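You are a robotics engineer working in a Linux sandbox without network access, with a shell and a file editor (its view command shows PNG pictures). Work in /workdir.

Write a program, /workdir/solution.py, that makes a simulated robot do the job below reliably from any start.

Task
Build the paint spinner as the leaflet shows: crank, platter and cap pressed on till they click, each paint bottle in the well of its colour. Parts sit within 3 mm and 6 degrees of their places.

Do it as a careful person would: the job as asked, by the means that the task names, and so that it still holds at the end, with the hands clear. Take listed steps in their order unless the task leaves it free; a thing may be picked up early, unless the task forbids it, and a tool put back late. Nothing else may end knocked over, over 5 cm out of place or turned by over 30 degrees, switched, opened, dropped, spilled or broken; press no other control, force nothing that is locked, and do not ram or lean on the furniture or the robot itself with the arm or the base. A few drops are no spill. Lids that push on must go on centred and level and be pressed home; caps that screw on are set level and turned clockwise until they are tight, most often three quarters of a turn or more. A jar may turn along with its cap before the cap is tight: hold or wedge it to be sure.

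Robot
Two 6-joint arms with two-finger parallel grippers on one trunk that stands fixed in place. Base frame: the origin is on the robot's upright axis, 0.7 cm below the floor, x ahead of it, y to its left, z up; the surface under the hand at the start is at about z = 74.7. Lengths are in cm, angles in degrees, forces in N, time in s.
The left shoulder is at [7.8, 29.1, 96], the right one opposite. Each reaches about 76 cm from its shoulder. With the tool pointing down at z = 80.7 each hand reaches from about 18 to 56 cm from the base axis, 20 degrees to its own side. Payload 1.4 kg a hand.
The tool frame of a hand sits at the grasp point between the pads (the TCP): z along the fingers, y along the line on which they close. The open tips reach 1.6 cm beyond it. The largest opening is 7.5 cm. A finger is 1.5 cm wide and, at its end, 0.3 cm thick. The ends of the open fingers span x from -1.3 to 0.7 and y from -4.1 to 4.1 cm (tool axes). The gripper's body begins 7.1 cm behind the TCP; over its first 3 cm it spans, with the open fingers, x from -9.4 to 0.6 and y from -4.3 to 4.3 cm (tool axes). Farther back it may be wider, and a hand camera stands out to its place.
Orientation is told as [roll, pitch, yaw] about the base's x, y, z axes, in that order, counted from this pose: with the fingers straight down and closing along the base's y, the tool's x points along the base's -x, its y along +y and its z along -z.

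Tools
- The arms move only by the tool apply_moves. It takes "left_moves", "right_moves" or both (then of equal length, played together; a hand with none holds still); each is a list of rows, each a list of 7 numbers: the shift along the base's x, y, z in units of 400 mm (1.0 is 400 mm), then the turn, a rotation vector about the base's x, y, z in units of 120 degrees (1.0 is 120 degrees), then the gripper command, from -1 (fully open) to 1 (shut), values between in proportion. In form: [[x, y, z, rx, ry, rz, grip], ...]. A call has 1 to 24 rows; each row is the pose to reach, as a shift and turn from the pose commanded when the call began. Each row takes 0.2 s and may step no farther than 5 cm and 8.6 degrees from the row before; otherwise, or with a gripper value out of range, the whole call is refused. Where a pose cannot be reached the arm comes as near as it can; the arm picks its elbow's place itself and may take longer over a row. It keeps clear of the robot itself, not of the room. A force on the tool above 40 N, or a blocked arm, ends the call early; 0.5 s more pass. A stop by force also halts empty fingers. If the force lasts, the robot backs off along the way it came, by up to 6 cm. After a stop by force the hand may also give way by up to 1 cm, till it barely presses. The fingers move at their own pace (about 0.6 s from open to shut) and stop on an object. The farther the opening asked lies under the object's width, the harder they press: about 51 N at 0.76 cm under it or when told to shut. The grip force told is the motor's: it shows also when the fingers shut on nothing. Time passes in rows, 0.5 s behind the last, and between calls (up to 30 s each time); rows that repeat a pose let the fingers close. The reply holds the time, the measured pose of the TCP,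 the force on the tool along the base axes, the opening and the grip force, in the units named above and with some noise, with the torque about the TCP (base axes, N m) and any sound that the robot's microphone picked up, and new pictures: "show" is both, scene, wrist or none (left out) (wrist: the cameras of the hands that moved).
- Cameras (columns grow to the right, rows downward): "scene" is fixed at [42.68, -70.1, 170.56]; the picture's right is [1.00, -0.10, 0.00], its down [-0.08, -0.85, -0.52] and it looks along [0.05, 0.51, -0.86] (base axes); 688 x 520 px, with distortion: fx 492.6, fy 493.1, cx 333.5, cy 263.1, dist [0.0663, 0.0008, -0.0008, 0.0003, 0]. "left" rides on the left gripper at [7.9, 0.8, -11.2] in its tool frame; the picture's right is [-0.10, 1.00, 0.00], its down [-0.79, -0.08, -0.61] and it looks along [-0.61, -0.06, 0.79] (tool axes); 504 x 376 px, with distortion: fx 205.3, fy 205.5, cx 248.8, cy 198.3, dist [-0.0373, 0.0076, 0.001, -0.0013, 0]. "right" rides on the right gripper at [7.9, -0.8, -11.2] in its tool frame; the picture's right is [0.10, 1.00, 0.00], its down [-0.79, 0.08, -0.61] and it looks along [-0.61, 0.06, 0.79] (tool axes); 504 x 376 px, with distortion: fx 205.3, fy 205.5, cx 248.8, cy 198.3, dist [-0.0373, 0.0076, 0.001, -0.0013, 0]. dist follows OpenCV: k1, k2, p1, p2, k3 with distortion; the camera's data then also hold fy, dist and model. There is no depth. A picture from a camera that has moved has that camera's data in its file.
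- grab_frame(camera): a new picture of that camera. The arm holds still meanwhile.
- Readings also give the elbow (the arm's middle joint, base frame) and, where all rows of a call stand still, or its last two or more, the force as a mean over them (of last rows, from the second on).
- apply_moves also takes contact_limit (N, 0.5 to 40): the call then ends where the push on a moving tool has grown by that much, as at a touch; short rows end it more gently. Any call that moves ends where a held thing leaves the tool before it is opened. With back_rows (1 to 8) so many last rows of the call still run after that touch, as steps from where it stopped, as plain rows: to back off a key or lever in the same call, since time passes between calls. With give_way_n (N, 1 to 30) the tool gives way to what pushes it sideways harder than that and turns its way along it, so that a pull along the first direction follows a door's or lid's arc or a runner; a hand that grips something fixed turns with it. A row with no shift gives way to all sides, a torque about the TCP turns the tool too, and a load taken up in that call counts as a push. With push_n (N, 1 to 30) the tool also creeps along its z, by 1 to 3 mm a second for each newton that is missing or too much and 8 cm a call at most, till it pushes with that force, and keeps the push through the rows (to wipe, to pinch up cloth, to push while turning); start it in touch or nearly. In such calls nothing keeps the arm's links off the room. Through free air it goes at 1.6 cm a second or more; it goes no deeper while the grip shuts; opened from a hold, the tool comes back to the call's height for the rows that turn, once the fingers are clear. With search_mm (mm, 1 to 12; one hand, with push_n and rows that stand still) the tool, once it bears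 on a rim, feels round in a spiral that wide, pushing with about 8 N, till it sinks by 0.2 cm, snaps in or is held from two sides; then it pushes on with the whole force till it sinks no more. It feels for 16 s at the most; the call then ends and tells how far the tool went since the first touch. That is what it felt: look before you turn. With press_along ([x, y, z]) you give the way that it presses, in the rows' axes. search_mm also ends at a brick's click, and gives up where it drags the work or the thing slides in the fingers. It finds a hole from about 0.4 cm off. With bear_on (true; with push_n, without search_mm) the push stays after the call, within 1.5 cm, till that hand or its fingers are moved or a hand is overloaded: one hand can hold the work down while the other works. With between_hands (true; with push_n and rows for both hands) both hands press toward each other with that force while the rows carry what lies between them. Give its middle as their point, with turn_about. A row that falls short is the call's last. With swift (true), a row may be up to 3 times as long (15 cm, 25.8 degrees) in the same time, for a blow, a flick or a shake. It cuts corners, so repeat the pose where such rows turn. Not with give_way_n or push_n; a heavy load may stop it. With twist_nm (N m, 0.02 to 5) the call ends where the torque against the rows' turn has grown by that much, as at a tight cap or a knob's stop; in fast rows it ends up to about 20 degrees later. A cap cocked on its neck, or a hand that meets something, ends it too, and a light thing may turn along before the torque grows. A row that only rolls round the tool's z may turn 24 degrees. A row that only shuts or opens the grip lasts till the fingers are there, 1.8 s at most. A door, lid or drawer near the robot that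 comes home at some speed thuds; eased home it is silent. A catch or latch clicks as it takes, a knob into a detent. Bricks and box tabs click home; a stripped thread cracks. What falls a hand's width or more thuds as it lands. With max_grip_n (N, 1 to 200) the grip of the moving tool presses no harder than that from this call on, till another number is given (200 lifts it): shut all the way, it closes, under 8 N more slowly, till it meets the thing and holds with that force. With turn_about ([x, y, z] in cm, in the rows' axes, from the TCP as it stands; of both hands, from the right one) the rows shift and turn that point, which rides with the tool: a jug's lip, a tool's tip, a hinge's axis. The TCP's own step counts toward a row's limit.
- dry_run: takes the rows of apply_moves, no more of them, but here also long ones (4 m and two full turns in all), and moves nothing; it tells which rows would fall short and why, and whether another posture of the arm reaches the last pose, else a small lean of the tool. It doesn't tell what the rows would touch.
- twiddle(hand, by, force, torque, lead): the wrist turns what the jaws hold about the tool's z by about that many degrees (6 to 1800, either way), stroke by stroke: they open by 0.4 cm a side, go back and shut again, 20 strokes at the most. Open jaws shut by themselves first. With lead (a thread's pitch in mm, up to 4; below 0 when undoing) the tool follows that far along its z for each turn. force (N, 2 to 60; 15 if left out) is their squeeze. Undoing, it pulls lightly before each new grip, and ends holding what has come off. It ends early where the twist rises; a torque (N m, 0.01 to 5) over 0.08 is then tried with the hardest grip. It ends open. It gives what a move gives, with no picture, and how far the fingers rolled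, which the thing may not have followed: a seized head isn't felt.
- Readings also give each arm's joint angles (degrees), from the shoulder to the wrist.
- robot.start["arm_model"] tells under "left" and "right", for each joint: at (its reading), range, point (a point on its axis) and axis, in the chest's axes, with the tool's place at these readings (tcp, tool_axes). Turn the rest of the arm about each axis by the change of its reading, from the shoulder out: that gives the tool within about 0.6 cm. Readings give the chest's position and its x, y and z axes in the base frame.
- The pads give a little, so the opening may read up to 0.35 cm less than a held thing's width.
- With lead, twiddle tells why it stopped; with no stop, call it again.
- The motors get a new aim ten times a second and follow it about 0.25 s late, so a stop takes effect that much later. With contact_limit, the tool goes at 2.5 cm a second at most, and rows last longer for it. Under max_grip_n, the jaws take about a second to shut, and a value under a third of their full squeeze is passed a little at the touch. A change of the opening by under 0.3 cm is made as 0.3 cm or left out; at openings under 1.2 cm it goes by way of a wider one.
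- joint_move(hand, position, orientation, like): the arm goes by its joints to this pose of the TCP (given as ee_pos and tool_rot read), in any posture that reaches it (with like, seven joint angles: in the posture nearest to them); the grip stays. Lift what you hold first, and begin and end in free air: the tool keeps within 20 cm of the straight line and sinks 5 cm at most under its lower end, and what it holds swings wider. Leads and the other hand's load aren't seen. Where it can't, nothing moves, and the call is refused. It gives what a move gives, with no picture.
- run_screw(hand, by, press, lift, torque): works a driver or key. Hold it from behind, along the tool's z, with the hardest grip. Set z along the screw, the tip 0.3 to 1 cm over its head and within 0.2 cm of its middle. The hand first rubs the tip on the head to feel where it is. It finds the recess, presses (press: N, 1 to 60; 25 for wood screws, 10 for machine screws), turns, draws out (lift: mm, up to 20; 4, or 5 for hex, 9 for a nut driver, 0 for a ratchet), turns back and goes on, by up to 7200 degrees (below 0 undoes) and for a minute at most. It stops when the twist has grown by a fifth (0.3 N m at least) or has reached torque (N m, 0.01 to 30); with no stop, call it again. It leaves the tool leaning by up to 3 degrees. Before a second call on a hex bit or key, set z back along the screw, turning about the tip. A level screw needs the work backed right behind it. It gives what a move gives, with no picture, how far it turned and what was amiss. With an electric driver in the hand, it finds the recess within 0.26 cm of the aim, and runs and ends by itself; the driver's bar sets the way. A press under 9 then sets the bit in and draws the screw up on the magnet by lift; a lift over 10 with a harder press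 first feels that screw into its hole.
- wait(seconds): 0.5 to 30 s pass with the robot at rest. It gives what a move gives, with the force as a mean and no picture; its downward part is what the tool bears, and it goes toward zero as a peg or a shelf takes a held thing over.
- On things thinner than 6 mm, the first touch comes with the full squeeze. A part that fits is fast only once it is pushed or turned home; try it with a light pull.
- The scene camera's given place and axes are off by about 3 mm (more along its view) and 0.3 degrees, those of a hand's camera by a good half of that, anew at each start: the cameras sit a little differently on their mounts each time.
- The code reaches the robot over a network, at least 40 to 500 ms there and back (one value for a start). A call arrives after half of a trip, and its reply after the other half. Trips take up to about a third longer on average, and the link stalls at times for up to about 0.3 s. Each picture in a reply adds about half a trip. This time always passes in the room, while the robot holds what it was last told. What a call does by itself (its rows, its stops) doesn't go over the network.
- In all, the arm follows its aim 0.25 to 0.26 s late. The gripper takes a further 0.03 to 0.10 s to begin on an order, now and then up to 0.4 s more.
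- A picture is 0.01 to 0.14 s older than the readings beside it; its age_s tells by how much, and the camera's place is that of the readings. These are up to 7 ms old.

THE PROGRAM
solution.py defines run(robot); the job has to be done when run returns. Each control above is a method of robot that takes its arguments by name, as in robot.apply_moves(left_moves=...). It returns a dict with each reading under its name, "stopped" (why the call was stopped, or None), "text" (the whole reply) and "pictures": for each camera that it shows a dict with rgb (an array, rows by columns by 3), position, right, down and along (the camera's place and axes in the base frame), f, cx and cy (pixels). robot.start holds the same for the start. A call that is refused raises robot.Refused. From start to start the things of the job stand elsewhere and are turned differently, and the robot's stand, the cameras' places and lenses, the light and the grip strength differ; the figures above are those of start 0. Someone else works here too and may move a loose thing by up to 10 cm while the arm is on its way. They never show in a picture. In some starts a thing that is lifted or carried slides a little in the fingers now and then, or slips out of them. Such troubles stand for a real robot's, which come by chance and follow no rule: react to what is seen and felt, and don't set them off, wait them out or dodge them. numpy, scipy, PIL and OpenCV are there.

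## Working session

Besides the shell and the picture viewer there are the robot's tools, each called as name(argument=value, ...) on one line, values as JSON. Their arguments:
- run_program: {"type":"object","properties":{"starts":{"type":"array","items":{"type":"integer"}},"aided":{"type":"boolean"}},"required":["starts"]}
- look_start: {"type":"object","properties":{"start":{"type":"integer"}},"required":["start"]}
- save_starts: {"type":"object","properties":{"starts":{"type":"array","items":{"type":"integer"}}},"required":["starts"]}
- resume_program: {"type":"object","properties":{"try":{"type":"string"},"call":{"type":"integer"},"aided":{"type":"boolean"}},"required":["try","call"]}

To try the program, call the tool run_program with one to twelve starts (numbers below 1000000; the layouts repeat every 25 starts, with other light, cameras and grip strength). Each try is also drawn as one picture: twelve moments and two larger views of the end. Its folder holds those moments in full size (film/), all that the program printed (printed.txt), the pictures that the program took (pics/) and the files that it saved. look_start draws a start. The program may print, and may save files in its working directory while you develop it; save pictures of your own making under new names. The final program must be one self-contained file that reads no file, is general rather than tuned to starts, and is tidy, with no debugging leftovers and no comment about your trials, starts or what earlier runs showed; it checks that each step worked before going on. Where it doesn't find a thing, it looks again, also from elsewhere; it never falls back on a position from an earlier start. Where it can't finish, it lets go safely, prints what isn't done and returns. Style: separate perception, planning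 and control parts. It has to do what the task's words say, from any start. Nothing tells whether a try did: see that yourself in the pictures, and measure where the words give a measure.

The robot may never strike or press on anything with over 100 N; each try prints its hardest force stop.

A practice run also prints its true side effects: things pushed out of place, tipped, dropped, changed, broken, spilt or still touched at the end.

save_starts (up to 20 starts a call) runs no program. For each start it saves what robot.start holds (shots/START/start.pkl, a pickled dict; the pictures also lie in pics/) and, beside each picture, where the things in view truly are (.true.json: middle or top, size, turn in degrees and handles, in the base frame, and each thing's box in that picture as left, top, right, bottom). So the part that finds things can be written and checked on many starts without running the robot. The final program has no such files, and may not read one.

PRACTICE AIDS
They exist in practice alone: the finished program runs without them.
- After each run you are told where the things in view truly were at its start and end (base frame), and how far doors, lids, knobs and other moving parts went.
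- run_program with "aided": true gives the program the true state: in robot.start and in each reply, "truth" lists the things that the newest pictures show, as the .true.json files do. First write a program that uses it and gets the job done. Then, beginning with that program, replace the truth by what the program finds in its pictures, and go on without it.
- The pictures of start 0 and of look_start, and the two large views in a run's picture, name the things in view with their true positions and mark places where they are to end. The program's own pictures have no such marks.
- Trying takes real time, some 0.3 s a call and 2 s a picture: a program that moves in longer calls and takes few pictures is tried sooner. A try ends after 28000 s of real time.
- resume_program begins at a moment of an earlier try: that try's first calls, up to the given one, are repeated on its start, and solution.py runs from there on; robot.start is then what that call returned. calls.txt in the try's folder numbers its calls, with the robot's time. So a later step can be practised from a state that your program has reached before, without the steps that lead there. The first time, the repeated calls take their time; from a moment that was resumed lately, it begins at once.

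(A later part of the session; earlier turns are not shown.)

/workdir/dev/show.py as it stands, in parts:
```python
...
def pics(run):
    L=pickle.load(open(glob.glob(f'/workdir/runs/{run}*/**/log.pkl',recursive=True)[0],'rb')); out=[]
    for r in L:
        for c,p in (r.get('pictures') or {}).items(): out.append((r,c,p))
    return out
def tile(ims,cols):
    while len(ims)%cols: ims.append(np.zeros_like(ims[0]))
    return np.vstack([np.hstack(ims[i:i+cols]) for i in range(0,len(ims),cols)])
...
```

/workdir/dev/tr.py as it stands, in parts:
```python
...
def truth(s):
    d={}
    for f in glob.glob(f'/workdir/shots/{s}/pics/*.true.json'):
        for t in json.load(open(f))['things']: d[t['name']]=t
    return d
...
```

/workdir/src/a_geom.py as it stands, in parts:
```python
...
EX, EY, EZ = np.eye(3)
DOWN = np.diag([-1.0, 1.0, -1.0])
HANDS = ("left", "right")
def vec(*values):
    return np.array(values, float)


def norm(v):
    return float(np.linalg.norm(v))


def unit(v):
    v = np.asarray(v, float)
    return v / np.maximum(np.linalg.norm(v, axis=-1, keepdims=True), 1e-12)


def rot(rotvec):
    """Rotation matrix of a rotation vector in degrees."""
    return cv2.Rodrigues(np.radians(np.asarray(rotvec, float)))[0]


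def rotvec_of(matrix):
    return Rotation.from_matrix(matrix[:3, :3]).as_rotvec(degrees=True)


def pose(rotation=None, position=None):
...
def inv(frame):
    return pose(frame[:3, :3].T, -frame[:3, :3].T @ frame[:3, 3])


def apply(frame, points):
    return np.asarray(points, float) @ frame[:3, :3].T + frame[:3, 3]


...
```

View /workdir/view/v.png

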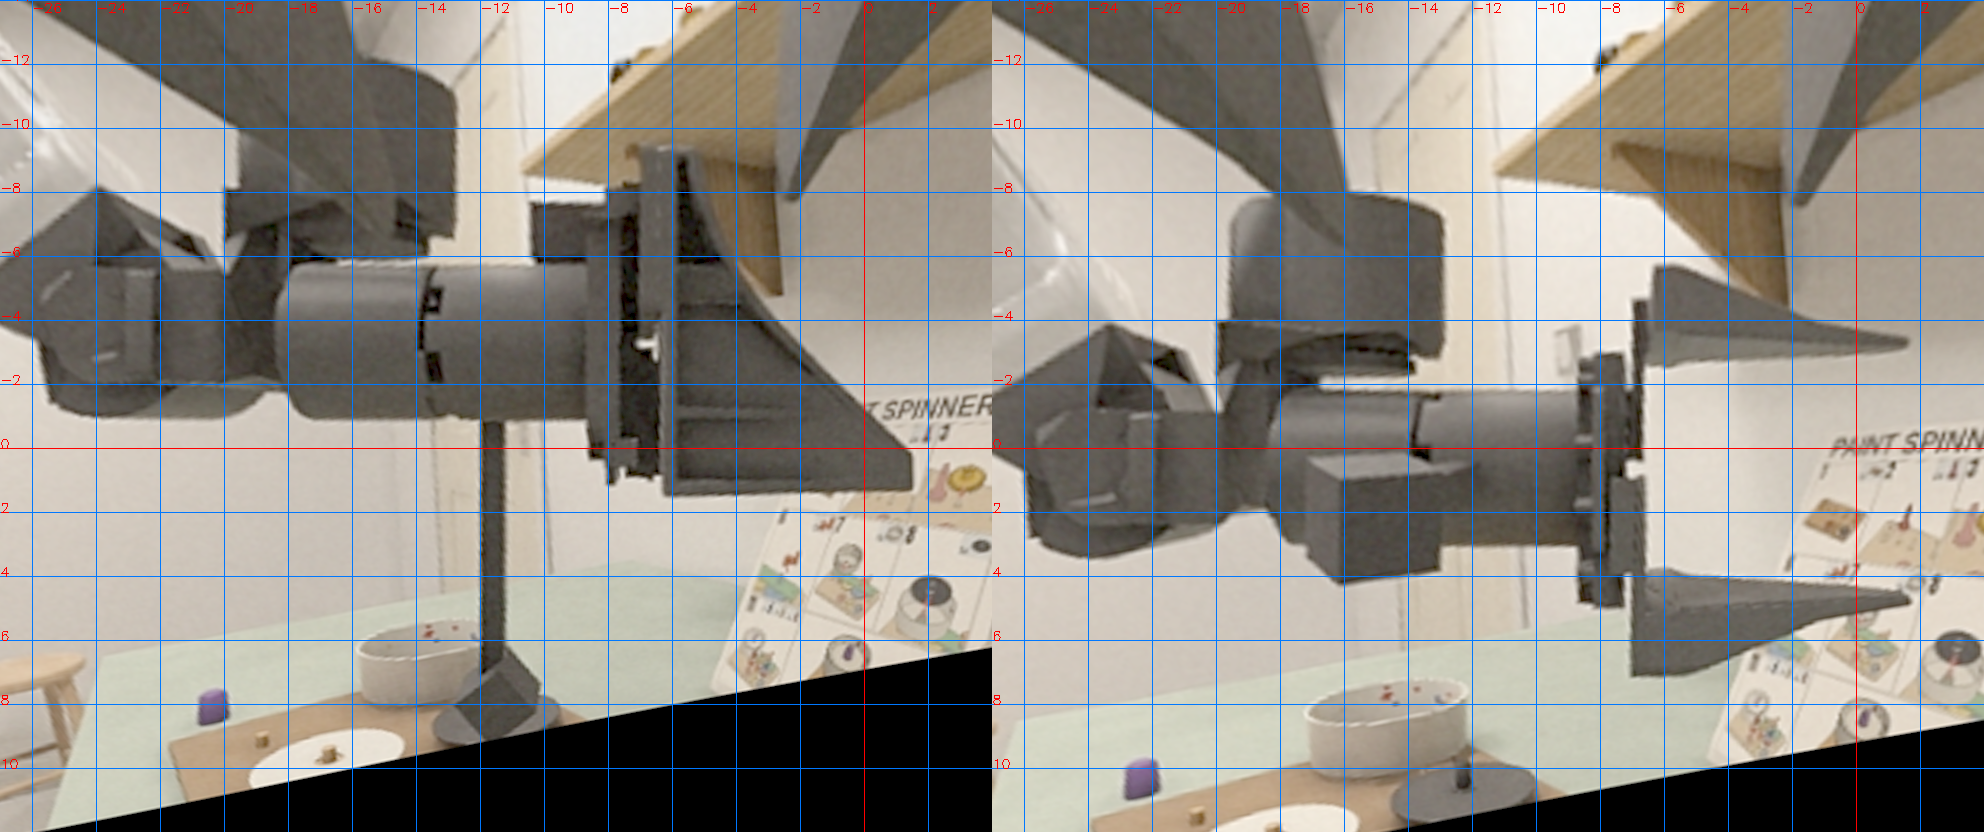

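```bash
cd /workdir
cat > src/b_shape.py <<'E'

# =====================================================================
# Shapes: every thing is a few solids, each lofted through a closed loop of rings
# =====================================================================

def circle(count):
    a = np.arange(count) * 2 * np.pi / count
    return np.stack([np.cos(a), np.sin(a)], 1) * (1 + 3.3 / count ** 2)


def ring(outline, z):
    return np.column_stack([outline, np.full(len(outline), float(z))])


def lathe(profile, at=(0, 0), count=24):
    """Solid of revolution; the profile (radius, height) runs bottom, outside, top, inside."""
    return np.array([ring(circle(count) * radius + at, z) for radius, z in profile])


def rod(radius, low, high, at=(0, 0), bevel=0.0, count=24):
    top = [(radius, high - bevel), (radius - bevel, high)] if bevel else [(radius, high)]
    return lathe([(0, low), (radius, low)] + top + [(0, high)], at, count)


def prism(outline, low, high):
    middle = np.zeros_like(outline) + outline.mean(0)
    return np.array([ring(middle, low), ring(outline, low), ring(outline, high), ring(middle, high)])


def oblong(half_x, half_y, at=(0, 0), corner=0.0):
    points = []
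    for k, (sx, sy) in enumerate(((1, 1), (-1, 1), (-1, -1), (1, -1))):
        for a in np.radians(np.linspace(0, 90, 6 if corner else 1) + 90 * k):
            points.append((sx * (half_x - corner) + corner * np.cos(a), sy * (half_y - corner) + corner * np.sin(a)))
    return np.array(points) + at


def toothed(count, flank):
    """Gear outline with a tooth on +x; flank lists (radius, half width) from root to tip."""
    side = [(radius, math.asin(half / radius)) for radius, half in flank]
    tooth = [(radius, -a) for radius, a in side] + side[::-1]
    return np.array([(radius * math.cos(a + 2 * np.pi * k / count), radius * math.sin(a + 2 * np.pi * k / count))
                     for k in range(count) for radius, a in tooth])


def holed_plate(x0, x1, half_y, high, hole_x, radius):
    corners = np.array([(x1, -half_y), (x1, half_y), (x0, half_y), (x0, -half_y)])
    outer = np.concatenate([np.linspace(corners[k], corners[(k + 1) % 4], 5, endpoint=False) for k in range(4)])
    inner = circle(20) @ rot(EZ * 45)[:2, :2] * radius + (hole_x, 0)
    return np.array([ring(inner, 0), ring(outer, 0), ring(outer, high), ring(inner, high)])


class Shape:
    """Quad mesh made of (colour, solid) pairs."""

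    def __init__(self, *solids):
        points, quads, edges, colours, self.spans = [], [], [], [], []
        first = 0
        for colour, rings in solids:
            here = first + np.arange(rings.shape[0] * rings.shape[1]).reshape(rings.shape[:2])
            round_, up = np.roll(here, -1, 1), np.roll(here, -1, 0)
            points.append(rings.reshape(-1, 3))
            quads.append(np.stack([here, round_, np.roll(up, -1, 1), up], -1).reshape(-1, 4))
            edges.append(np.stack([here, round_, here, np.roll(here, 1, 0)], -1).reshape(-1, 4))
            edges.append(np.stack([up, here, here, np.roll(here, 1, 1)], -1).reshape(-1, 4))
            colours.append(np.full(here.size, COLOUR_INDEX[colour]))
            self.spans.append((first, first + here.size))
            first += here.size
        self.points, self.quads = np.concatenate(points), np.concatenate(quads)
        self.edges, self.colours = np.concatenate(edges), np.concatenate(colours)
        self.middle = (self.points.min(0) + self.points.max(0)) / 2
        self.radius = float(np.linalg.norm(self.points - self.middle, axis=1).max())


class Posed:
    """A shape as it stands before a camera: casts rays and gives its outline."""

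    def __init__(self, shape, in_camera):
        self.shape = shape
        self.points = apply(in_camera, shape.points)
        corners = self.points[shape.quads]
        normals = np.cross(corners[:, 2] - corners[:, 0], corners[:, 3] - corners[:, 1])
        offsets = np.einsum("ij,ij->i", normals, corners.mean(1))
        self.front, self.back = offsets < -1e-9, offsets > 1e-9
        self.faces = np.flatnonzero(self.front)
        corners = corners[self.faces]
        self.fences = np.cross(corners, np.roll(corners, -1, 1)).transpose(1, 2, 0).astype(np.float32)
        self.planes = (normals[self.faces] / offsets[self.faces, None]).T.astype(np.float32)
        self.cones = []
        for a, b in shape.spans:
            rays = unit(self.points[a:b])
            axis = unit(rays.min(0) + rays.max(0))
            least = float((rays @ axis).min())
            self.cones.append((axis, least if least > 0 else -1.0, *np.searchsorted(self.faces, (a, b))))

    def cast(self, rays):
        """Nearness (1 / distance, 0 for a miss) and colour of the first face on each unit ray."""
        nearness, colour = np.zeros(len(rays)), np.full(len(rays), -1)
        for axis, least, a, b in self.cones:
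            chosen = np.flatnonzero(rays @ axis >= least)
            if a == b or not len(chosen):
                continue
            part = rays[chosen].astype(np.float32)
            inside = (part @ self.fences[:, :, a:b]).max(0) <= 1e-6
            near = np.where(inside, part @ self.planes[:, a:b], 0).max(1)
            wins = near > nearness[chosen]
            nearness[chosen[wins]] = near[wins]
            colour[chosen[wins]] = self.shape.colours[self.faces[a]]
        return nearness, colour

    def outline_edges(self):
        """Vertex pairs of the edges between front and back faces, wound like the front face."""
        e = self.shape.edges
        return np.concatenate([e[self.front[e[:, 2]] & self.back[e[:, 3]]][:, :2],
                               e[self.back[e[:, 2]] & self.front[e[:, 3]]][:, 1::-1]])


def cast_all(bodies, rays):
    """Nearness, colour and index of the first of several posed shapes on each ray."""
    nearness, colour, owner = np.zeros(len(rays)), np.full(len(rays), -1), np.full(len(rays), -1)
    for k, body in enumerate(bodies):
        near, hue = body.cast(rays)
        wins = near > nearness
        nearness[wins], colour[wins], owner[wins] = near[wins], hue[wins], k
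    return nearness, colour, owner

E
cat > dev/models.py <<'E'
# parametric models for fitting
D0={
'spinner base':dict(h=1.5,cr=1.2,hx=14.,hy=9.,ay=2.5,xr=-6.1,xy=-1.5,xb=5.5,zr=5.1,zy=3.5,zb=5.1,pr=.3,px0=-10.1,px1=11.5,phx=.8,phy=2.,pz=4.9,gz=6.1,gr=.35,w0=.87,w1=5.8,w2=10.8,wy=-6.2,wo=2.,wi=1.7,wz=3.1,sr=.65,sz=.1),
'red gear':dict(t=1.,r0=1.12,w0=.25,w1=.2,r2=1.8,w2=.08,hr=.8,hz=5.3,tr=.6,tz=6.6),
'yellow gear':dict(t=1.,r0=2.62,w0=.28,w1=.2,r2=3.27,w2=.08,hr=.8,hz=2.7),
'blue gear':dict(t=1.,r0=3.52,w0=.28,w1=.2,r2=4.18,w2=.08,hr=.8,hz=4.5,tr=.6,tz=5.8),
'gear bridge':dict(t=.6,hx=12.2,hy=2.5,x0=-10.8,x1=-6.8,x2=4.8,x3=10.8,rs=.45,rb=.95,rc=1.4,rc2=1.2,zc=1.5,zt=1.8),
'splash guard':dict(r0=6.9,r1=6.95,h=4.6,w=.3,f=.3,rh=1.5),
'round card':dict(r=5.,t=.15,rh=.9),
'black platter':dict(r=5.2,z0=1.5,z1=1.8,hr=1.,pr=.6,h=3.6),
'purple cap':dict(r0=1.4,r1=1.22,z1=2.3,r2=.9,h=2.7),
'orange crank':dict(hr=1.05,hz=1.9,az0=1.4,az1=1.9,aw=.7,L=3.,kr0=.68,kr=.75,kz=4.,kr2=.45,h=4.6),
'bottle':dict(r=1.5,rb=1.35,l0=1.5,l1=3.9,s0=5.2,s1=5.8,rn=.9,rc=.9,c1=6.8,n0=.42,n1=.15,h=8.4),
}
class A:
    def __init__(s,d): s.__dict__.update(d)
def build(name,d):
    d=A(d)
    if name=='spinner base':
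        S=[('wood',prism(oblong(d.hx,d.hy,corner=d.cr),0,d.h))]
        for x,z in ((d.xr,d.zr),(d.xy,d.zy),(d.xb,d.zb)):
            S+=[('steel',rod(d.pr,d.h,z,(x,d.ay),.08,12)),('brass',rod(d.sr,d.h,d.h+d.sz,(x,d.ay),0,12))]
        for x in (d.px0,d.px1):
            S+=[('wood',prism(oblong(d.phx,d.phy,(x,d.ay)),d.h,d.pz)),('steel',rod(d.gr,d.pz,d.gz,(x,d.ay),.1,12))]
        for c,x in zip(('red','yellow','blue'),(d.w0,d.w1,d.w2)):
            S.append((c,lathe([(d.wi,d.h),(d.wo,d.h),(d.wo,d.wz),(d.wi,d.wz)],(x,d.wy),32)))
        return Shape(*S)
    if name.endswith(' gear'):
        c=name.split()[0]; n={'red':10,'yellow':20,'blue':26}[c]
        S=[(c,prism(toothed(n,[(d.r0,d.w0),(n*.15,d.w1),(d.r2,d.w2)]),0,d.t)),(c,rod(d.hr,d.t,d.hz))]
        if c!='yellow': S.append((c,rod(d.tr,d.hz,d.tz,bevel=.1)))
        return Shape(*S)
    if name=='gear bridge':
        cuts=(-d.hx,-9,0,8,d.hx)
        return Shape(*[('green',holed_plate(cuts[k],cuts[k+1],d.hy,d.t,x,r)) for k,(x,r) in enumerate(((d.x0,d.rs),(d.x1,d.rb),(d.x2,d.rb),(d.x3,d.rs)))],
            ('green',lathe([(d.rb,d.t),(d.rc,d.t),(d.rc,d.zc),(d.rc2,d.zt),(d.rb,d.zt)],(d.x1,0))))
    if name=='splash guard': return Shape(('white',lathe([(d.rh,0),(d.r0,0),(d.r1,d.h),(d.r1-d.w,d.h),(d.r0-d.w,d.f),(d.rh,d.f)],count=48)))
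    if name=='round card': return Shape(('white',lathe([(d.rh,0),(d.r,0),(d.r,d.t),(d.rh,d.t)],count=48)))
    if name=='black platter': return Shape(('black',rod(d.hr,0,d.z0)),('black',rod(d.r,d.z0,d.z1,count=48)),('black',rod(d.pr,d.z1,d.h,bevel=.1)))
    if name=='purple cap': return Shape(('purple',lathe([(0,0),(d.r0,0),(d.r1,d.z1),(d.r2,d.h),(0,d.h)])))
    if name=='orange crank': return Shape(('orange',rod(d.hr,0,d.hz)),('orange',prism(oblong(d.L/2+d.aw,d.aw,(d.L/2,0),d.aw-.01),d.az0,d.az1)),('orange',lathe([(0,d.az1),(d.kr0,d.az1),(d.kr,d.kz),(d.kr2,d.h),(0,d.h)],(d.L,0))))
    if name.endswith('bottle'):
        c=name.split()[0]
        return Shape((c,lathe([(0,0),(d.rb,0),(d.r,.15),(d.r,d.l0),(0,d.l0)])),('white',rod(d.r,d.l0,d.l1)),(c,lathe([(0,d.l1),(d.r,d.l1),(d.r,d.s0),(d.rn,d.s1),(0,d.s1)])),
            ('white',lathe([(0,d.s1),(d.rc,d.s1),(d.rc,d.c1),(d.n0,d.c1),(d.n1,d.h),(0,d.h)])))
    if name=='gear board': return Shape(('brown',prism(oblong(13,14),0,.8)))
    if name=='bowl board': return Shape(('brown',prism(oblong(13.5,14),0,.8)))
def key(name): return 'bottle' if name.endswith('bottle') else name
def true_pose(t):
    R=rot(EZ*t['yaw']); return pose(R,[t['centre'][0],t['centre'][1],t['foot_top_z'][0]])
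def finger(side,gap):
    rings=[]
    for z,x0,t in ((-7,-9.4,2.7),(-5.5,-9.4,2.7),(-4,-6.5,2.1),(-1,-3.1,.75),(1.6,-.6,.28)):
        rings.append(ring(oblong((.6-x0)/2,t/2,((.6+x0)/2,side*(gap+t)/2)),z))
    return np.array([rings[0]*0+rings[0].mean(0)]+rings+[rings[-1]*0+rings[-1].mean(0)])
def hand_shape(gap): return Shape(('black',finger(1,gap)),('black',finger(-1,gap)),('black',prism(oblong(5,4.6,(-4.4,0)),-14,-6.2)))
E
cat > dev/col.py <<'E'
import sys; sys.path.insert(0,'/workdir/dev')
from show import *; from tr import truth
exec(open('/workdir/src/a_geom.py').read())
NAMES=['table','red','yellow','blue','green','orange','purple','white','black','wood','brown','steel','brass']
COLOUR_INDEX={n:i for i,n in enumerate(NAMES)}
exec(open('/workdir/src/b_shape.py').read()); exec(open('/workdir/dev/models.py').read())
data=[];ims=[]
for s in range(25):
    st=pickle.load(open(f'/workdir/shots/{s}/start.pkl','rb')); T=truth(s); z0=T['spinner base']['foot_top_z'][0]
    for c,p in st['pictures'].items():
        C=pose(np.array([p['right'],p['down'],p['along']]).T,p['position']); H,W=p['rgb'].shape[:2]
        K=np.array([[p['f'],0,p['cx']],[0,p['fy'],p['cy']],[0,0,1]]); uv=np.stack(np.meshgrid(np.arange(W),np.arange(H)),-1).reshape(-1,1,2).astype(float)
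        rays=unit(np.c_[cv2.undistortPoints(uv,K,p['dist'])[:,0],np.ones(H*W)])
        B=[Posed(build(n,D0.get(key(n),{})),inv(C)@true_pose(t)) for n,t in T.items() if t['tilt']==0]
        if c!='scene':
            tool=pose(Rotation.from_euler('xyz',st[c+'_tool_rot'],degrees=True).as_matrix()@DOWN,st[c+'_ee_pos']); B.append(Posed(hand_shape(7.5),inv(C)@tool))
        lab=cast_all(B,rays)[1].reshape(H,W)
        d=rays@C[:3,:3].T; X=C[:3,3]+d*((z0-C[2,3])/np.minimum(d[:,2],-1e-3))[:,None]
        lab[(lab<0)&((X[:,0]>28)&(X[:,0]<68)&(abs(X[:,1])<65)).reshape(H,W)]=0
        data.append((s,c,p['rgb'],lab))
        if s in (2,18,22,11):
            im=p['rgb'][:,:,::-1].copy(); l=(lab+1).astype(np.uint8); im[cv2.dilate(l,np.ones((2,2)))!=l]=(255,0,255); ims.append(cv2.resize(im,(504,376)))
pickle.dump(data,open('/workdir/view/col.pkl','wb')); cv2.imwrite('/workdir/view/v.png',tile(ims,3))
E
time python3 dev/col.py
```

```text
real	0m7.491s
user	0m13.465s
sys	0m0.659s
```

View /workdir/view/v.png

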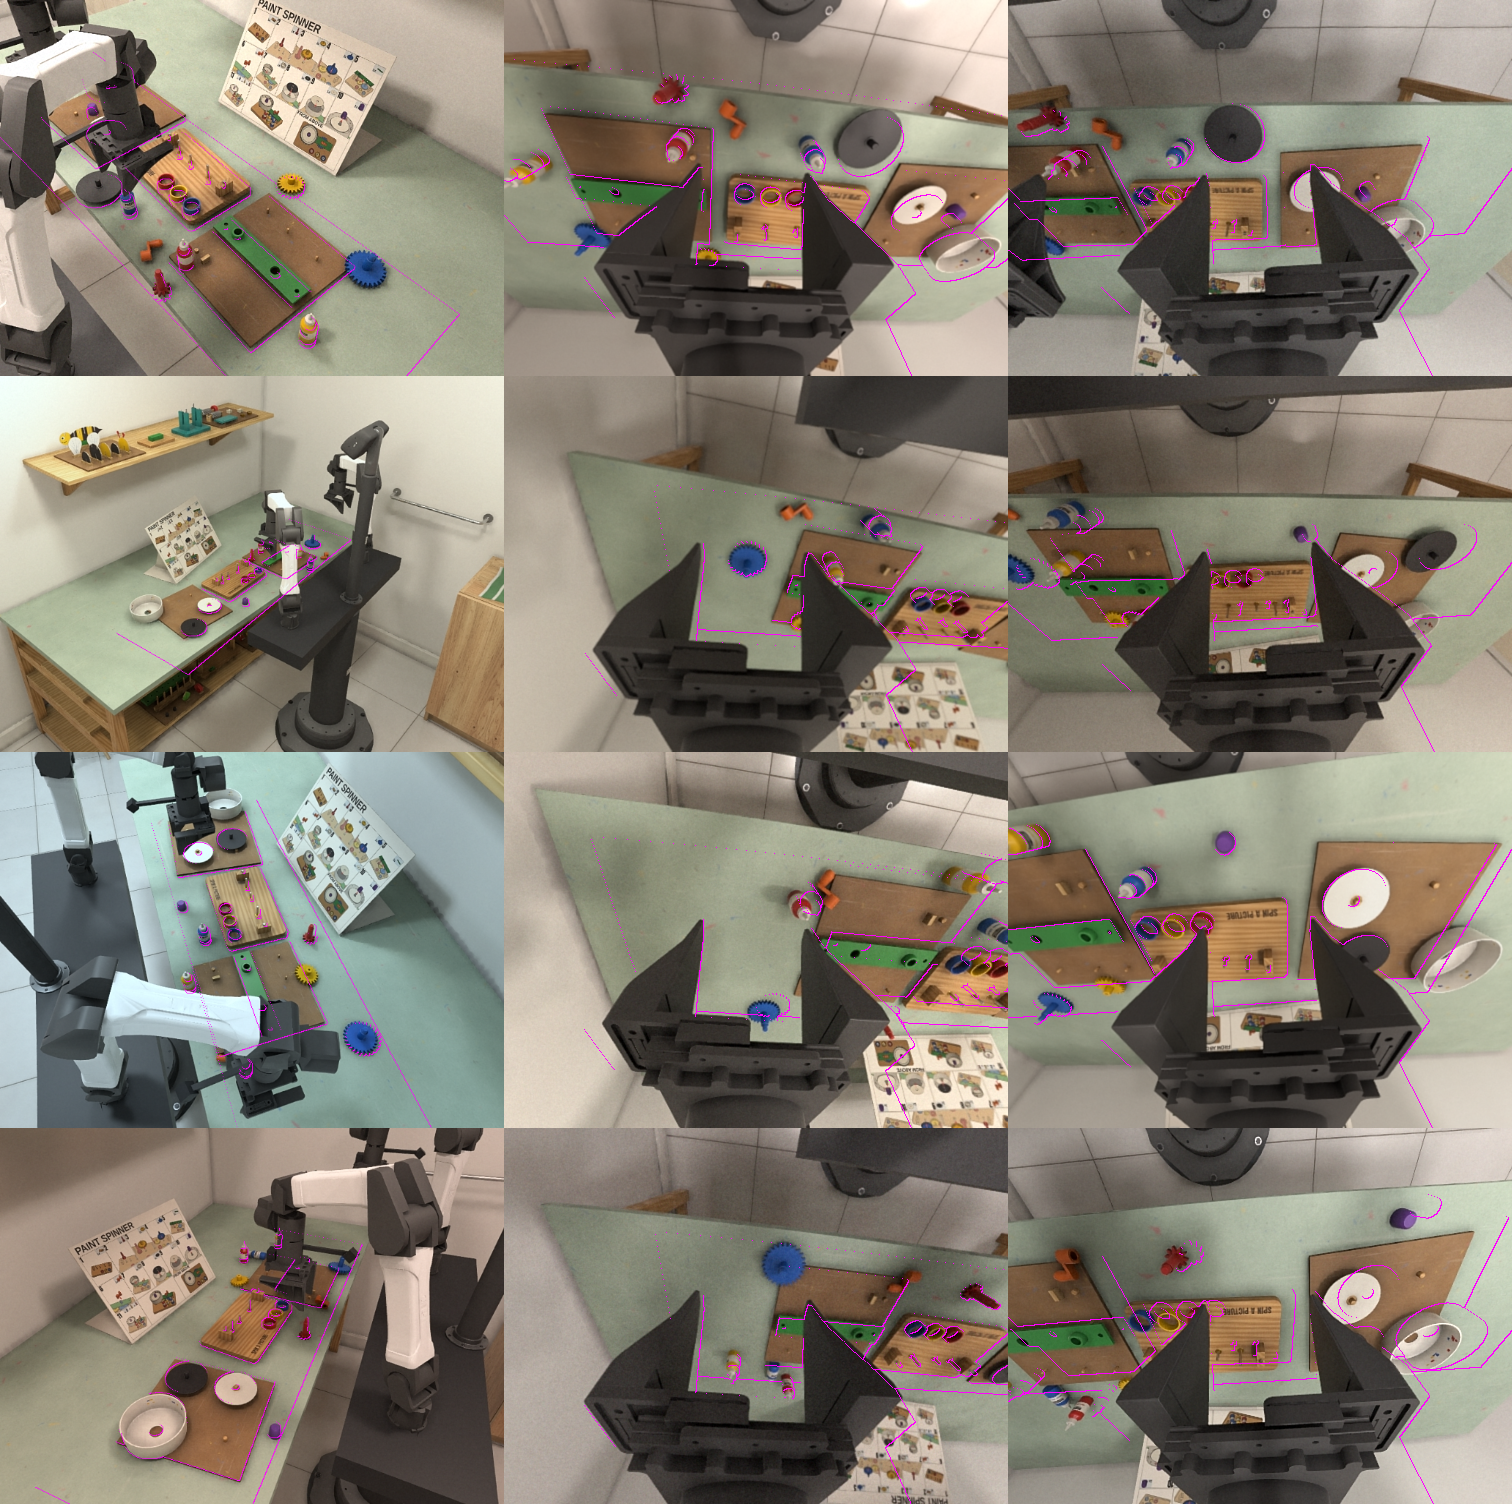

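```bash
cd /workdir; cat > dev/col2.py <<'E'
import pickle,cv2,numpy as np
np.set_printoptions(precision=2,suppress=True,linewidth=200)
NAMES=['table','red','yellow','blue','green','orange','purple','white','black','wood','brown','steel','brass']
data=pickle.load(open('/workdir/view/col.pkl','rb')); F={n:[] for n in NAMES}; plot=np.zeros((700,1400,3),np.uint8)+40; tabs=[]
for s,c,rgb,lab in data:
    im=cv2.GaussianBlur(rgb.astype(np.float32),(0,0),.7); px=im[lab==0]; l=np.log(px+4); g=l[:,1]-(l[:,0]+l[:,2])/2
    tab=np.median(px[(g>.04)&(g<.25)&(l[:,0]-l[:,1]<.08)&(px[:,1]>70)],0); tabs.append(np.r_[np.log(tab[[0,2]]/tab[1]),tab[1]])
    n=np.log(im/tab+.06); f=np.stack([n[...,0]-n[...,1],n[...,2]-n[...,1],n.max(-1)],-1)
    flat=cv2.morphologyEx(f,cv2.MORPH_GRADIENT,np.ones((3,3))).max(-1)<.25
    for k,nm in enumerate(NAMES):
        m=(cv2.erode((lab==k).astype(np.uint8),np.ones((3,3)))>0)&flat
        if c=='scene': F[nm].append(f[m][::max(1,m.sum()//300)])
    m=(lab>=0)&flat; ff=f[m][::3]; cc=rgb[m][::3,::-1]
    plot[np.clip(250-ff[:,1]*200,0,699).astype(int),np.clip(300+ff[:,0]*200,0,699).astype(int)]=cc
    plot[np.clip(200-ff[:,2]*200,0,699).astype(int),700+np.clip(300+ff[:,0]*200,0,699).astype(int)]=cc
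for k in np.arange(-2,2.1,.5):
    for o in (0,700): cv2.putText(plot,'%.1f'%k,(int(o+290+k*200),690),0,.4,(255,255,255))
    cv2.putText(plot,'%.1f'%k,(0,int(254-k*200)),0,.4,(255,255,255)); cv2.putText(plot,'%.1f'%k,(700,int(204-k*200)),0,.4,(255,255,255))
cv2.imwrite('/workdir/view/v.png',plot)
print(np.percentile(tabs,[0,5,50,95,100],axis=0))
for n in NAMES:
    f=np.concatenate(F[n])
    if len(f): print(n,len(f),*np.percentile(f,[20,50,80],axis=0).T)
E
python3 dev/col2.py
```

```text
[[ -0.19  -0.22  94.31]
 [ -0.08  -0.21 120.57]
 [ -0.05  -0.15 148.5 ]
 [  0.    -0.1  172.02]
 [  0.03  -0.05 193.13]]
table 7548 [-0.01  0.    0.01] [-0.01  0.    0.02] [-0.12  0.06  0.18]
red 2768 [0.08 0.36 1.12] [-0.11 -0.01  0.08] [-0.65 -0.25  0.06]
yellow 3085 [0.09 0.3  0.32] [-1.34 -1.02  0.04] [-0.11  0.24  0.37]
blue 6593 [-0.5  -0.44 -0.17] [0.52 0.66 0.69] [-0.26  0.01  0.16]
green 9390 [-0.58 -0.42  0.08] [-0.5  -0.36  0.07] [-0.73 -0.28 -0.04]
purple 1200 [0.29 0.43 0.47] [0.12 0.71 0.78] [-0.44 -0.17  0.01]
white 8365 [0.07 0.09 0.1 ] [0.04 0.06 0.07] [0.09 0.4  0.54]
black 9334 [0.08 0.09 0.11] [0.07 0.09 0.1 ] [-1.03 -0.85 -0.54]
wood 7831 [0.28 0.31 0.34] [-0.33 -0.26 -0.18] [-0.08  0.16  0.33]
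brown 7662 [0.12 0.3  0.31] [-0.21 -0.18 -0.02] [-0.31 -0.08  0.08]
steel 225 [0.11 0.3  0.33] [-0.31 -0.22  0.  ] [-0.14  0.03  0.31]
```

View /workdir/view/v.png

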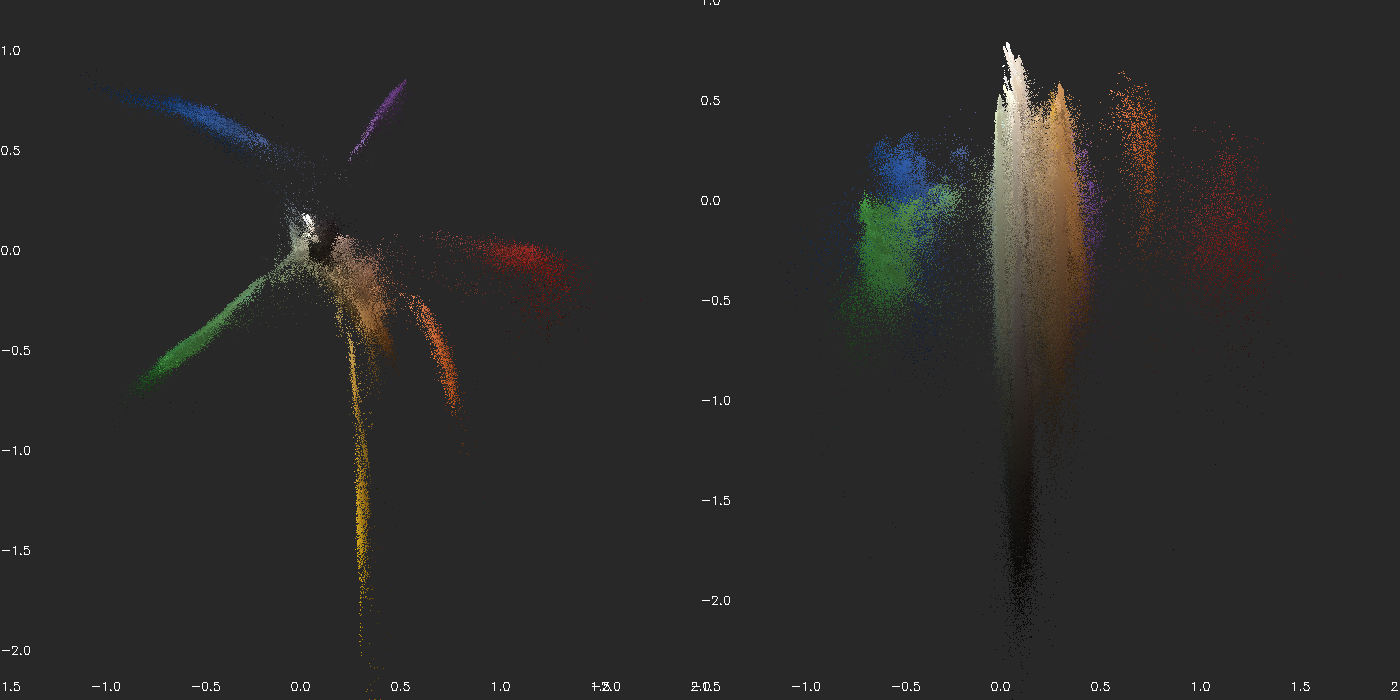

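```bash
cd /workdir; cat > src/d_vision.py <<'E'

# =====================================================================
# Perception: pictures, colours and outline fitting
# =====================================================================

CHROMA_STEP, CHROMA_LOW, CHROMA_CELLS = 0.01, -2.2, 400


def chroma_table():
    """Chance of every hue family over a grid of (log red/green, log blue/green)."""
    axis = CHROMA_LOW + CHROMA_STEP * np.arange(CHROMA_CELLS)
    grid = np.stack(np.meshgrid(axis, axis, indexing="ij"), -1).reshape(-1, 2)
    weights = {}
    for name, (a, b, width) in HUES.items():
        along = np.subtract(b, a)
        share = np.clip((grid - a) @ along / (along @ along), 0, 1)
        off = np.linalg.norm(grid - a - share[:, None] * along, axis=1) / width
        weights[name] = (1 + off ** 2 / 4) ** -3.5
    total = sum(weights.values())
    return {name: (weight / total).astype(np.float32) for name, weight in weights.items()}


CHROMA = chroma_table()


def sample(image, pixels):
    return cv2.remap(image, pixels.astype(np.float32), None, cv2.INTER_LINEAR, borderMode=cv2.BORDER_REPLICATE)


class Picture:
    """One camera picture, colour balanced on the table top."""

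    def __init__(self, data, tints):
        self.rgb = np.asarray(data["rgb"], np.float32)
        self.size = vec(self.rgb.shape[1], self.rgb.shape[0])
        self.focal = vec(data["f"], data.get("fy", data["f"]))
        self.centre = vec(data["cx"], data["cy"])
        self.lens = np.asarray(data.get("dist", np.zeros(5)), float)
        axes = Rotation.from_matrix(np.array([data["right"], data["down"], data["along"]]).T).as_matrix()
        self.told = pose(axes, data["position"])
        self.camera = self.told
        self.hand, self.blinds = None, []
        smooth = cv2.GaussianBlur(self.rgb, (0, 0), 0.6)
        level = np.log(smooth / self._table_colour(smooth, tints) + 0.06)
        cells = np.clip(((level[..., ::2] - level[..., 1:2]) - CHROMA_LOW) / CHROMA_STEP + 0.5, 0, CHROMA_CELLS - 1)
        self._cells = cells.astype(np.int32) @ np.int32([CHROMA_CELLS, 1])
        self.brightness = level[..., 1]
        self._chances = {}

    def _table_colour(self, smooth, tints):
        """The table's colour; tints collects this camera's colour cast from picture to picture."""
        rows, columns = np.mgrid[2:smooth.shape[0]:5, 2:smooth.shape[1]:5].reshape(2, -1)
        rays = self.rays(np.stack([columns, rows], 1)) @ self.told[:3, :3].T
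        eye = self.told[:3, 3]
        spots = eye + rays * ((ROUGH_TABLE_Z - eye[2]) / np.minimum(rays[:, 2], -1e-3))[:, None]
        pixels = smooth[rows, columns][(abs(spots[:, 0] - 60) < 40) & (abs(spots[:, 1]) < 80)] + 1
        tint = np.log(pixels[:, ::2] / pixels[:, 1:2])
        greenish = (tint.mean(1) < -0.04) & (tint.mean(1) > -0.25) & (tint[:, 0] < 0.06) & (pixels[:, 1] > 60)
        guess = np.median(tints if tints else tint[greenish] if greenish.any() else [(-0.05, -0.15)], axis=0)
        for _ in range(4):
            close = (np.linalg.norm(tint - guess, axis=1) < 0.04) & (pixels[:, 1] > 60)
            if close.sum() < 60:
                break
            guess = np.median(tint[close], axis=0)
        if close.sum() > 400 and len(tints) < 9:
            tints.append(guess)
        guess = np.median(tints, axis=0) if tints else guess
        level = np.median(pixels[close, 1]) if close.sum() >= 30 else np.percentile(smooth[..., 1], 75)
        return (level * np.exp([guess[0], 0, guess[1]])).astype(np.float32)

    def chance(self, colour):
        """Per pixel, how likely it shows this colour."""
        if colour not in self._chances:
            found = CHROMA[HUE_OF.get(colour, colour)][self._cells]
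            if colour == "white":
                found = found * np.clip((self.brightness + 0.85) / 0.45, 0, 1)
            elif colour == "black":
                found = found + CHROMA["table"][self._cells] * np.clip((-0.9 - self.brightness) / 0.4, 0, 1)
                found = found * np.clip((0.05 - self.brightness) / 0.5, 0, 1)
            self._chances[colour] = found.astype(np.float32)
        return self._chances[colour]

    def project(self, points):
        """Pixels of points given in the camera's frame."""
        x, y = np.moveaxis(np.clip(points[..., :2] / np.maximum(points[..., 2:], 1e-3), -2, 2), -1, 0)
        k1, k2, p1, p2, k3 = self.lens
        r2 = x * x + y * y
        gain = 1 + r2 * (k1 + r2 * (k2 + r2 * k3))
        bent = np.stack([x * gain + 2 * p1 * x * y + p2 * (r2 + 2 * x * x),
                         y * gain + 2 * p2 * x * y + p1 * (r2 + 2 * y * y)], -1)
        return bent * self.focal + self.centre

    def rays(self, pixels):
        flat = ((np.asarray(pixels, float) - self.centre) / self.focal).reshape(-1, 1, 2)
        flat = cv2.undistortPoints(flat, np.eye(3), self.lens)[:, 0]
        return unit(np.column_stack([flat, np.ones(len(flat))]))

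    def within(self, pixels, margin):
        return np.all((pixels >= margin) & (pixels <= self.size - 1 - margin), axis=-1)


class View:
    """A picture, its camera's pose in some frame, and the other things that it shows."""

    def __init__(self, picture, camera, others=()):
        self.picture, self.camera, self.into = picture, camera, inv(camera)
        self.others = picture.blinds + [Posed(shape, self.into @ place) for shape, place in others]

    def outline(self, shape, place, spacing=2.5):
        """Visible outline samples: points in the shape's frame, outward pixel normals, colours."""
        picture, body = self.picture, Posed(shape, self.into @ place)
        edges = body.outline_edges()
        edges = edges[(body.points[edges, 2] > 0.5).any(1)]
        ends = body.points[edges]
        lengths = np.linalg.norm(unit(ends[:, 1]) - unit(ends[:, 0]), axis=1) * picture.focal[0]
        marks = np.concatenate([[0], np.cumsum(lengths)])
        spacing = min(spacing, max(marks[-1] / 150, 0.7))
        along = np.arange(spacing / 2, marks[-1], spacing)
        which = np.searchsorted(marks, along, side="right") - 1
        share = (along - marks[which]) / lengths[which]
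        far = np.linalg.norm(ends[which], axis=2)
        share = (share * far[:, 0] / (share * far[:, 0] + (1 - share) * far[:, 1]))[:, None]
        points = ends[which, 0] * (1 - share) + ends[which, 1] * share
        pixels = picture.project(points)
        ahead = unit(picture.project(points + 0.01 * unit(ends[which, 1] - ends[which, 0])) - pixels)
        normals = np.stack([-ahead[:, 1], ahead[:, 0]], 1)
        keep = np.flatnonzero(picture.within(pixels, 4) & (points[:, 2] > 1))
        if not len(keep):
            return np.zeros((0, 3)), np.zeros((0, 2)), np.zeros(0, int)
        points, pixels, normals = points[keep], pixels[keep], normals[keep]
        colours = shape.colours[edges[which[keep], 0]]
        outward = picture.rays(pixels + normals) - picture.rays(pixels)
        rays = np.concatenate([unit(unit(points) + outward * step) for step in (0.05, 2.2, -1.8)])
        nearness, hue, owner = (a.reshape(3, -1) for a in cast_all([body] + self.others, rays))
        hidden = nearness * (np.linalg.norm(points, axis=1) - vec(0.06, 1.0, 1.0)[:, None]) > 1
        good = ~hidden[0] & (hue[0] != colours) & (hue[1] != colours) & (hue[2] == colours) & (owner[2] == 0)
        good &= ~(hidden[1] & (owner[1] > 0))
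        self.trace = edges[which[keep]][good], share[keep][good]
        return apply(inv(self.into @ place), points[good]), normals[good], colours[good]

    def find_edges(self, pixels, normals, colours, reach):
        """Per sample, the offset along its normal at which its colour ends, and how clearly."""
        steps = np.arange(-2 * reach - 8, 2 * reach + 9) * 0.5
        line = pixels[:, None] + steps[None, :, None] * normals[:, None]
        aside = normals[:, None, ::-1] * (0.7, -0.7)
        inside = np.zeros(line.shape[:2], np.float32)
        for colour in np.unique(colours):
            rows, chance = colours == colour, self.picture.chance(COLOURS[colour])
            inside[rows] = (sample(chance, line[rows] + aside[rows]) + sample(chance, line[rows] - aside[rows])) / 2
        rgb = (sample(self.picture.rgb, line + aside) + sample(self.picture.rgb, line - aside)) / 2
        kernel = np.float32([[0.5, 1, 1, 1, 0.8, 0.4, 0, -0.4, -0.8, -1, -1, -1, -0.5]]) / 4.7
        drop = cv2.filter2D(inside, -1, kernel, borderType=cv2.BORDER_REPLICATE)
        best = np.argmax(np.where(abs(steps) <= reach, drop * (1 - 0.35 * (steps / reach) ** 2), -1), axis=1)
        rows = np.arange(len(best))
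        slope = cv2.filter2D(rgb, -1, np.float32([[1, 2, 0, -2, -1]]) / 4, borderType=cv2.BORDER_REPLICATE)
        change = rgb[rows, best - 4] - rgb[rows, best + 4]
        change = unit(change - GREY_DISCOUNT * change.mean(1, keepdims=True))
        strength = np.einsum("nsc,nc->ns", slope, change)
        near = abs(np.arange(len(steps)) - best[:, None])
        peak = np.argmax(np.where(near <= 4, strength * (1 - 0.02 * near ** 2), -1e3), axis=1)
        a, b, c = (strength[rows, peak + k] for k in (-1, 0, 1))
        offset = steps[peak] + np.clip(0.25 * (a - c) / np.minimum(a - 2 * b + c, -1e-3), -0.5, 0.5)
        clarity = np.clip((drop[rows, best] - 0.2) / 0.3, 0, 1) * np.clip(b / 3, 0, 1)
        return offset, clarity * self.picture.within(pixels + offset[:, None] * normals, 2)


class Fit:
    """A fitted pose, its covariance, and the share of the outline that the picture confirms."""

    def __init__(self, place, covariance, support, count):
        self.place, self.covariance, self.support, self.count = place, covariance, support, count

    def good(self, support=0.6, count=25):
        return self.support >= support and self.count >= count


def nudge(step):
    return pose(rot(step[3:6]), step[:3])


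def fit_outline(views, shape, expected, pivot, sigmas, reaches=(10, 5, 3, 2), start=None):
    """Moves a shape till its outline lies on the pictures' edges.

    It may stray from the expected pose by sigmas: three shifts and three turns in the pivot's frame.
    """
    stiffness = 1 / np.append(sigmas, EDGE_BIAS) ** 2
    local = inv(pivot) @ expected
    begin = np.eye(4) if start is None else inv(pivot) @ start @ inv(local)
    state = np.concatenate([begin[:3, 3], rotvec_of(begin), [0]])
    normal, support, count = np.diag(stiffness), 0.0, 0
    for reach in reaches:
        place, matches = pivot @ nudge(state) @ local, []
        for view in views:
            points, normals, colours = view.outline(shape, place)
            if len(points):
                pixels = view.picture.project(apply(view.into @ place, points))
                offset, clarity = view.find_edges(pixels, normals, colours, reach)
                matches.append((view, apply(local, points), normals, pixels + offset[:, None] * normals, clarity))
        count = sum(len(match[1]) for match in matches)
        if count < 6:
            return Fit(place, np.linalg.inv(normal)[:6, :6], 0.0, count)
        noise = 0.3 ** 2 * max(1.0, count / 40)
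        for scale in np.geomspace(reach * 0.6, max(reach * 0.15, 0.4), 4):
            normal, pull, confirmed = np.diag(stiffness), -stiffness * state, 0
            for view, points, normals, targets, clarity in matches:
                frame, arms = view.into @ pivot, points @ rot(state[3:6]).T
                seen = apply(frame, arms + state[:3])
                miss = np.einsum("ij,ij->i", targets - view.picture.project(seen), normals) - state[6]
                slope = normals * view.picture.focal / seen[:, 2:]
                slope = np.column_stack([slope, -(slope * seen[:, :2]).sum(1) / seen[:, 2]]) @ frame[:3, :3]
                jacobian = np.column_stack([slope, np.radians(np.cross(arms, slope)), np.ones(len(miss))])
                weight = clarity / (1 + (miss / scale) ** 2 / 2) ** 2 / noise
                normal = normal + jacobian.T @ (jacobian * weight[:, None])
                pull = pull + jacobian.T @ (weight * miss)
                confirmed += np.sum((clarity > 0.3) & (abs(miss) < 1.0))
            state = state + np.linalg.solve(normal, pull)
            support = confirmed / count
    return Fit(pivot @ nudge(state) @ local, np.linalg.inv(normal)[:6, :6], float(support), count)

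E
cat > src/b0_colour.py <<'E'

# =====================================================================
# Colours
# =====================================================================

# Hue families as strokes (from, to, width) in (log red/green, log blue/green), table top = (0, 0).
HUES = {
    "table": ((-0.02, 0.01), (0.015, -0.04), 0.03),
    "grey": ((0.085, 0.09), (0.125, 0.01), 0.03),
    "wood": ((0.26, -0.14), (0.39, -0.42), 0.045),
    "red": ((0.65, 0.05), (1.5, -0.15), 0.09),
    "orange": ((0.6, -0.28), (0.85, -0.9), 0.055),
    "yellow": ((0.25, -0.6), (0.33, -2.2), 0.06),
    "green": ((-0.22, -0.18), (-0.9, -0.7), 0.06),
    "blue": ((-0.12, 0.42), (-1.1, 0.95), 0.09),
    "purple": ((0.24, 0.32), (0.55, 0.9), 0.06),
}
HUE_OF = {"white": "grey", "black": "grey", "steel": "grey", "brass": "yellow"}
COLOURS = ("table", "wood", "red", "orange", "yellow", "green", "blue", "purple", "white", "black", "steel", "brass")
COLOUR_INDEX = {name: k for k, name in enumerate(COLOURS)}
ROUGH_TABLE_Z = 74.7
GREY_DISCOUNT = 0.6
EDGE_BIAS = 0.1

E
sed -i "s/'brown'/'wood'/g; s/oblong(5,4.6,(-4.4,0)),-14,-6.2/oblong(5,3.9,(-4.4,0)),-14,-6.1/" dev/models.py
cat > dev/ba0.py <<'E'
import os; os.environ['OPENBLAS_NUM_THREADS']='1'
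import sys,time; sys.path.insert(0,'/workdir/dev')
from show import *
for f in ('src/a_geom','src/b0_colour','src/b_shape','src/d_vision','dev/models'): exec(open(f'/workdir/{f}.py').read())
np.set_printoptions(precision=2,suppress=True,linewidth=200)
def tool_of(r,h): return pose(Rotation.from_euler('xyz',r[h+'_tool_rot'],degrees=True).as_matrix()@DOWN,r[h+'_ee_pos'])
def load(runs):
    out=[]
    for run in runs:
        tints={h:[] for h in HANDS}
        for i,(r,c,p) in enumerate(pics(run)):
            if c=='scene' or r['tag']=='hand': continue
            P=Picture(p,tints[c]); P.tool=tool_of(r,c); P.blinds=[Posed(hand_shape(r[c+'_finger_gap']),inv(P.told)@P.tool)]; P.hand=c; P.r=r; P.run=run; P.i=i
            P.truth={t['name']:t for t in r['truth']}; out.append(P)
    return out
def draw(view,shape,place,k=2,box=None):
    P=view.picture; im=cv2.resize(P.rgb[:,:,::-1].astype(np.uint8),None,fx=k,fy=k,interpolation=cv2.INTER_CUBIC)
    pts,n,c=view.outline(shape,place); px=P.project(apply(view.into@place,pts))
    if len(pts):
        off,cl=view.find_edges(px,n,c,3)
        for q,o,w in zip(px,off,cl):
            cv2.circle(im,tuple(int(v*16) for v in ((q+.5)*k-.5)),14,(0,255,0) if w>.3 and abs(o)<.7 else (255,0,255) if w>.3 else (255,255,255),-1,cv2.LINE_AA,4)
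    if box and len(pts):
        lo=px.min(0);hi=px.max(0); s=(max(hi-lo)+16)*k; m=((lo+hi)/2+.5)*k; z=box/s
        im=cv2.warpAffine(im,np.float32([[-z,0,box/2+z*m[0]],[0,-z,box/2+z*m[1]]]),(box,box),flags=cv2.INTER_AREA)
    elif box: im=cv2.resize(im,(box,box))
    return im
def adjust(name,D,items,fixed=(),iters=6,sig=0.3,reach0=5):
    """items: list of [view, place]; joint fit of poses and dims"""
    keys=[k for k in D if k not in fixed]; D=dict(D); D00=dict(D)
    for it in range(iters):
        S=build(name,D); dS=[(build(name,dict(D,**{k:D[k]+1e-3})).points-S.points)/1e-3 for k in keys]
        H=np.eye(len(keys))/sig**2; g=-np.array([D[k]-D00[k] for k in keys])/sig**2; keep=[]; res=[]
        reach=reach0 if it<2 else 3 if it<4 else 2
        for item in items:
            v,pl=item; pts,n,c=v.outline(S,pl)
            if len(pts)<20: continue
            e,sh=v.trace; F=v.into@pl; X=apply(F,pts); off,cl=v.find_edges(v.picture.project(X),n,c,reach)
            sl=n*v.picture.focal/X[:,2:]; sl=np.c_[sl,-(sl*X[:,:2]).sum(1)/X[:,2]]@F[:3,:3]
            Jp=np.c_[sl,np.radians(np.cross(pts,sl))]; Jd=np.stack([((d[e[:,0]]*(1-sh)+d[e[:,1]]*sh)*sl).sum(1) for d in dS],1)
            w=cl/(1+(off/(reach*(.5 if it<4 else .25)))**2/2)**2/.5**2
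            A_=Jp.T@(Jp*w[:,None])+np.diag([1,1,1,.1,.1,.1]); B=Jp.T@(Jd*w[:,None]); a=Jp.T@(w*off); Ai=np.linalg.inv(A_)
            H+=Jd.T@(Jd*w[:,None])-B.T@Ai@B; g+=Jd.T@(w*off)-B.T@Ai@a; keep.append((item,Ai,B,a)); res.append(off[cl>.3])
        d=np.linalg.solve(H,g)
        for k,x in zip(keys,d): D[k]+=x
        for item,Ai,B,a in keep: item[1]=item[1]@nudge(Ai@(a-B@d))
    sd=np.sqrt(np.diag(np.linalg.inv(H)))
    print(name,len(keep),'mad %.2f'%np.median(abs(np.concatenate(res))),' '.join(f'{k}={D[k]:.3f}'+(f'({s:.2f})' if s>.015 else '') for k,s in zip(keys,sd)))
    return D
E
cat > dev/ba1.py <<'E'
exec(open('/workdir/dev/ba0.py').read())
PS=[P for P in load(['005_start8','005_start19','005_start14']) if P.r['tag']=='spinner base' and 'spinner base' in P.truth]
name='spinner base'; D=D0[name]
for rnd in range(2):
    S=build(name,D); items=[]; corr={}; sup=[]; t0=time.time()
    for P in PS:
        E=corr.get((P.run,P.hand),np.eye(4)); cam=P.tool@E@inv(P.tool)@P.told; v=View(P,cam); B=true_pose(P.truth[name])
        f=fit_outline([v],S,B,P.tool,vec(1,1,1,4,4,4),(25,15,8,5,3,2)); sup.append(f.support)
        if f.support>(.4,.6)[rnd] and f.count>100: items.append([v,f.place]); corr[(P.run,P.hand)]=inv(P.tool)@B@inv(f.place)@P.tool@E
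    print(np.percentile(sup,[0,10,50,90]),len(items),len(PS),(time.time()-t0)/len(PS))
    D=adjust(name,D,items,fixed=('hx',),iters=8,reach0=7)
pickle.dump(D,open('/workdir/view/Dbase.pkl','wb'))
S=build(name,D); cv2.imwrite('/workdir/view/v.png',tile([draw(*items[i][:1],S,items[i][1])[:520] for i in (2,8,25,70)],2))
E
time python3 dev/ba1.py
```

```text
[0.09 0.4  0.64 0.73] 108 120 0.038483285903930665
spinner base 108 mad 0.21 h=1.714 cr=1.396 hy=8.960 ay=2.555 xr=-6.003 xy=-1.432 xb=5.539 zr=5.812 zy=4.233 zb=5.847 pr=0.285 px0=-10.018 px1=11.677 phx=0.764 phy=1.950 pz=4.730 gz=5.393 gr=0.282 w0=1.038 w1=6.057 w2=11.066 wy=-6.202 wo=1.935 wi=1.647 wz=3.366 sr=0.638 sz=0.139
[0.11 0.66 0.79 0.86] 110 120 0.036095563570658365
spinner base 110 mad 0.21 h=1.717 cr=1.395 hy=8.961 ay=2.553 xr=-6.004 xy=-1.432 xb=5.539 zr=5.821 zy=4.237 zb=5.853 pr=0.284 px0=-10.020 px1=11.678 phx=0.764 phy=1.951 pz=4.731 gz=5.390 gr=0.290 w0=1.038 w1=6.057 w2=11.066 wy=-6.204 wo=1.935 wi=1.648 wz=3.368 sr=0.638 sz=0.140
real	0m22.820s
user	0m21.357s
sys	0m1.425s
```

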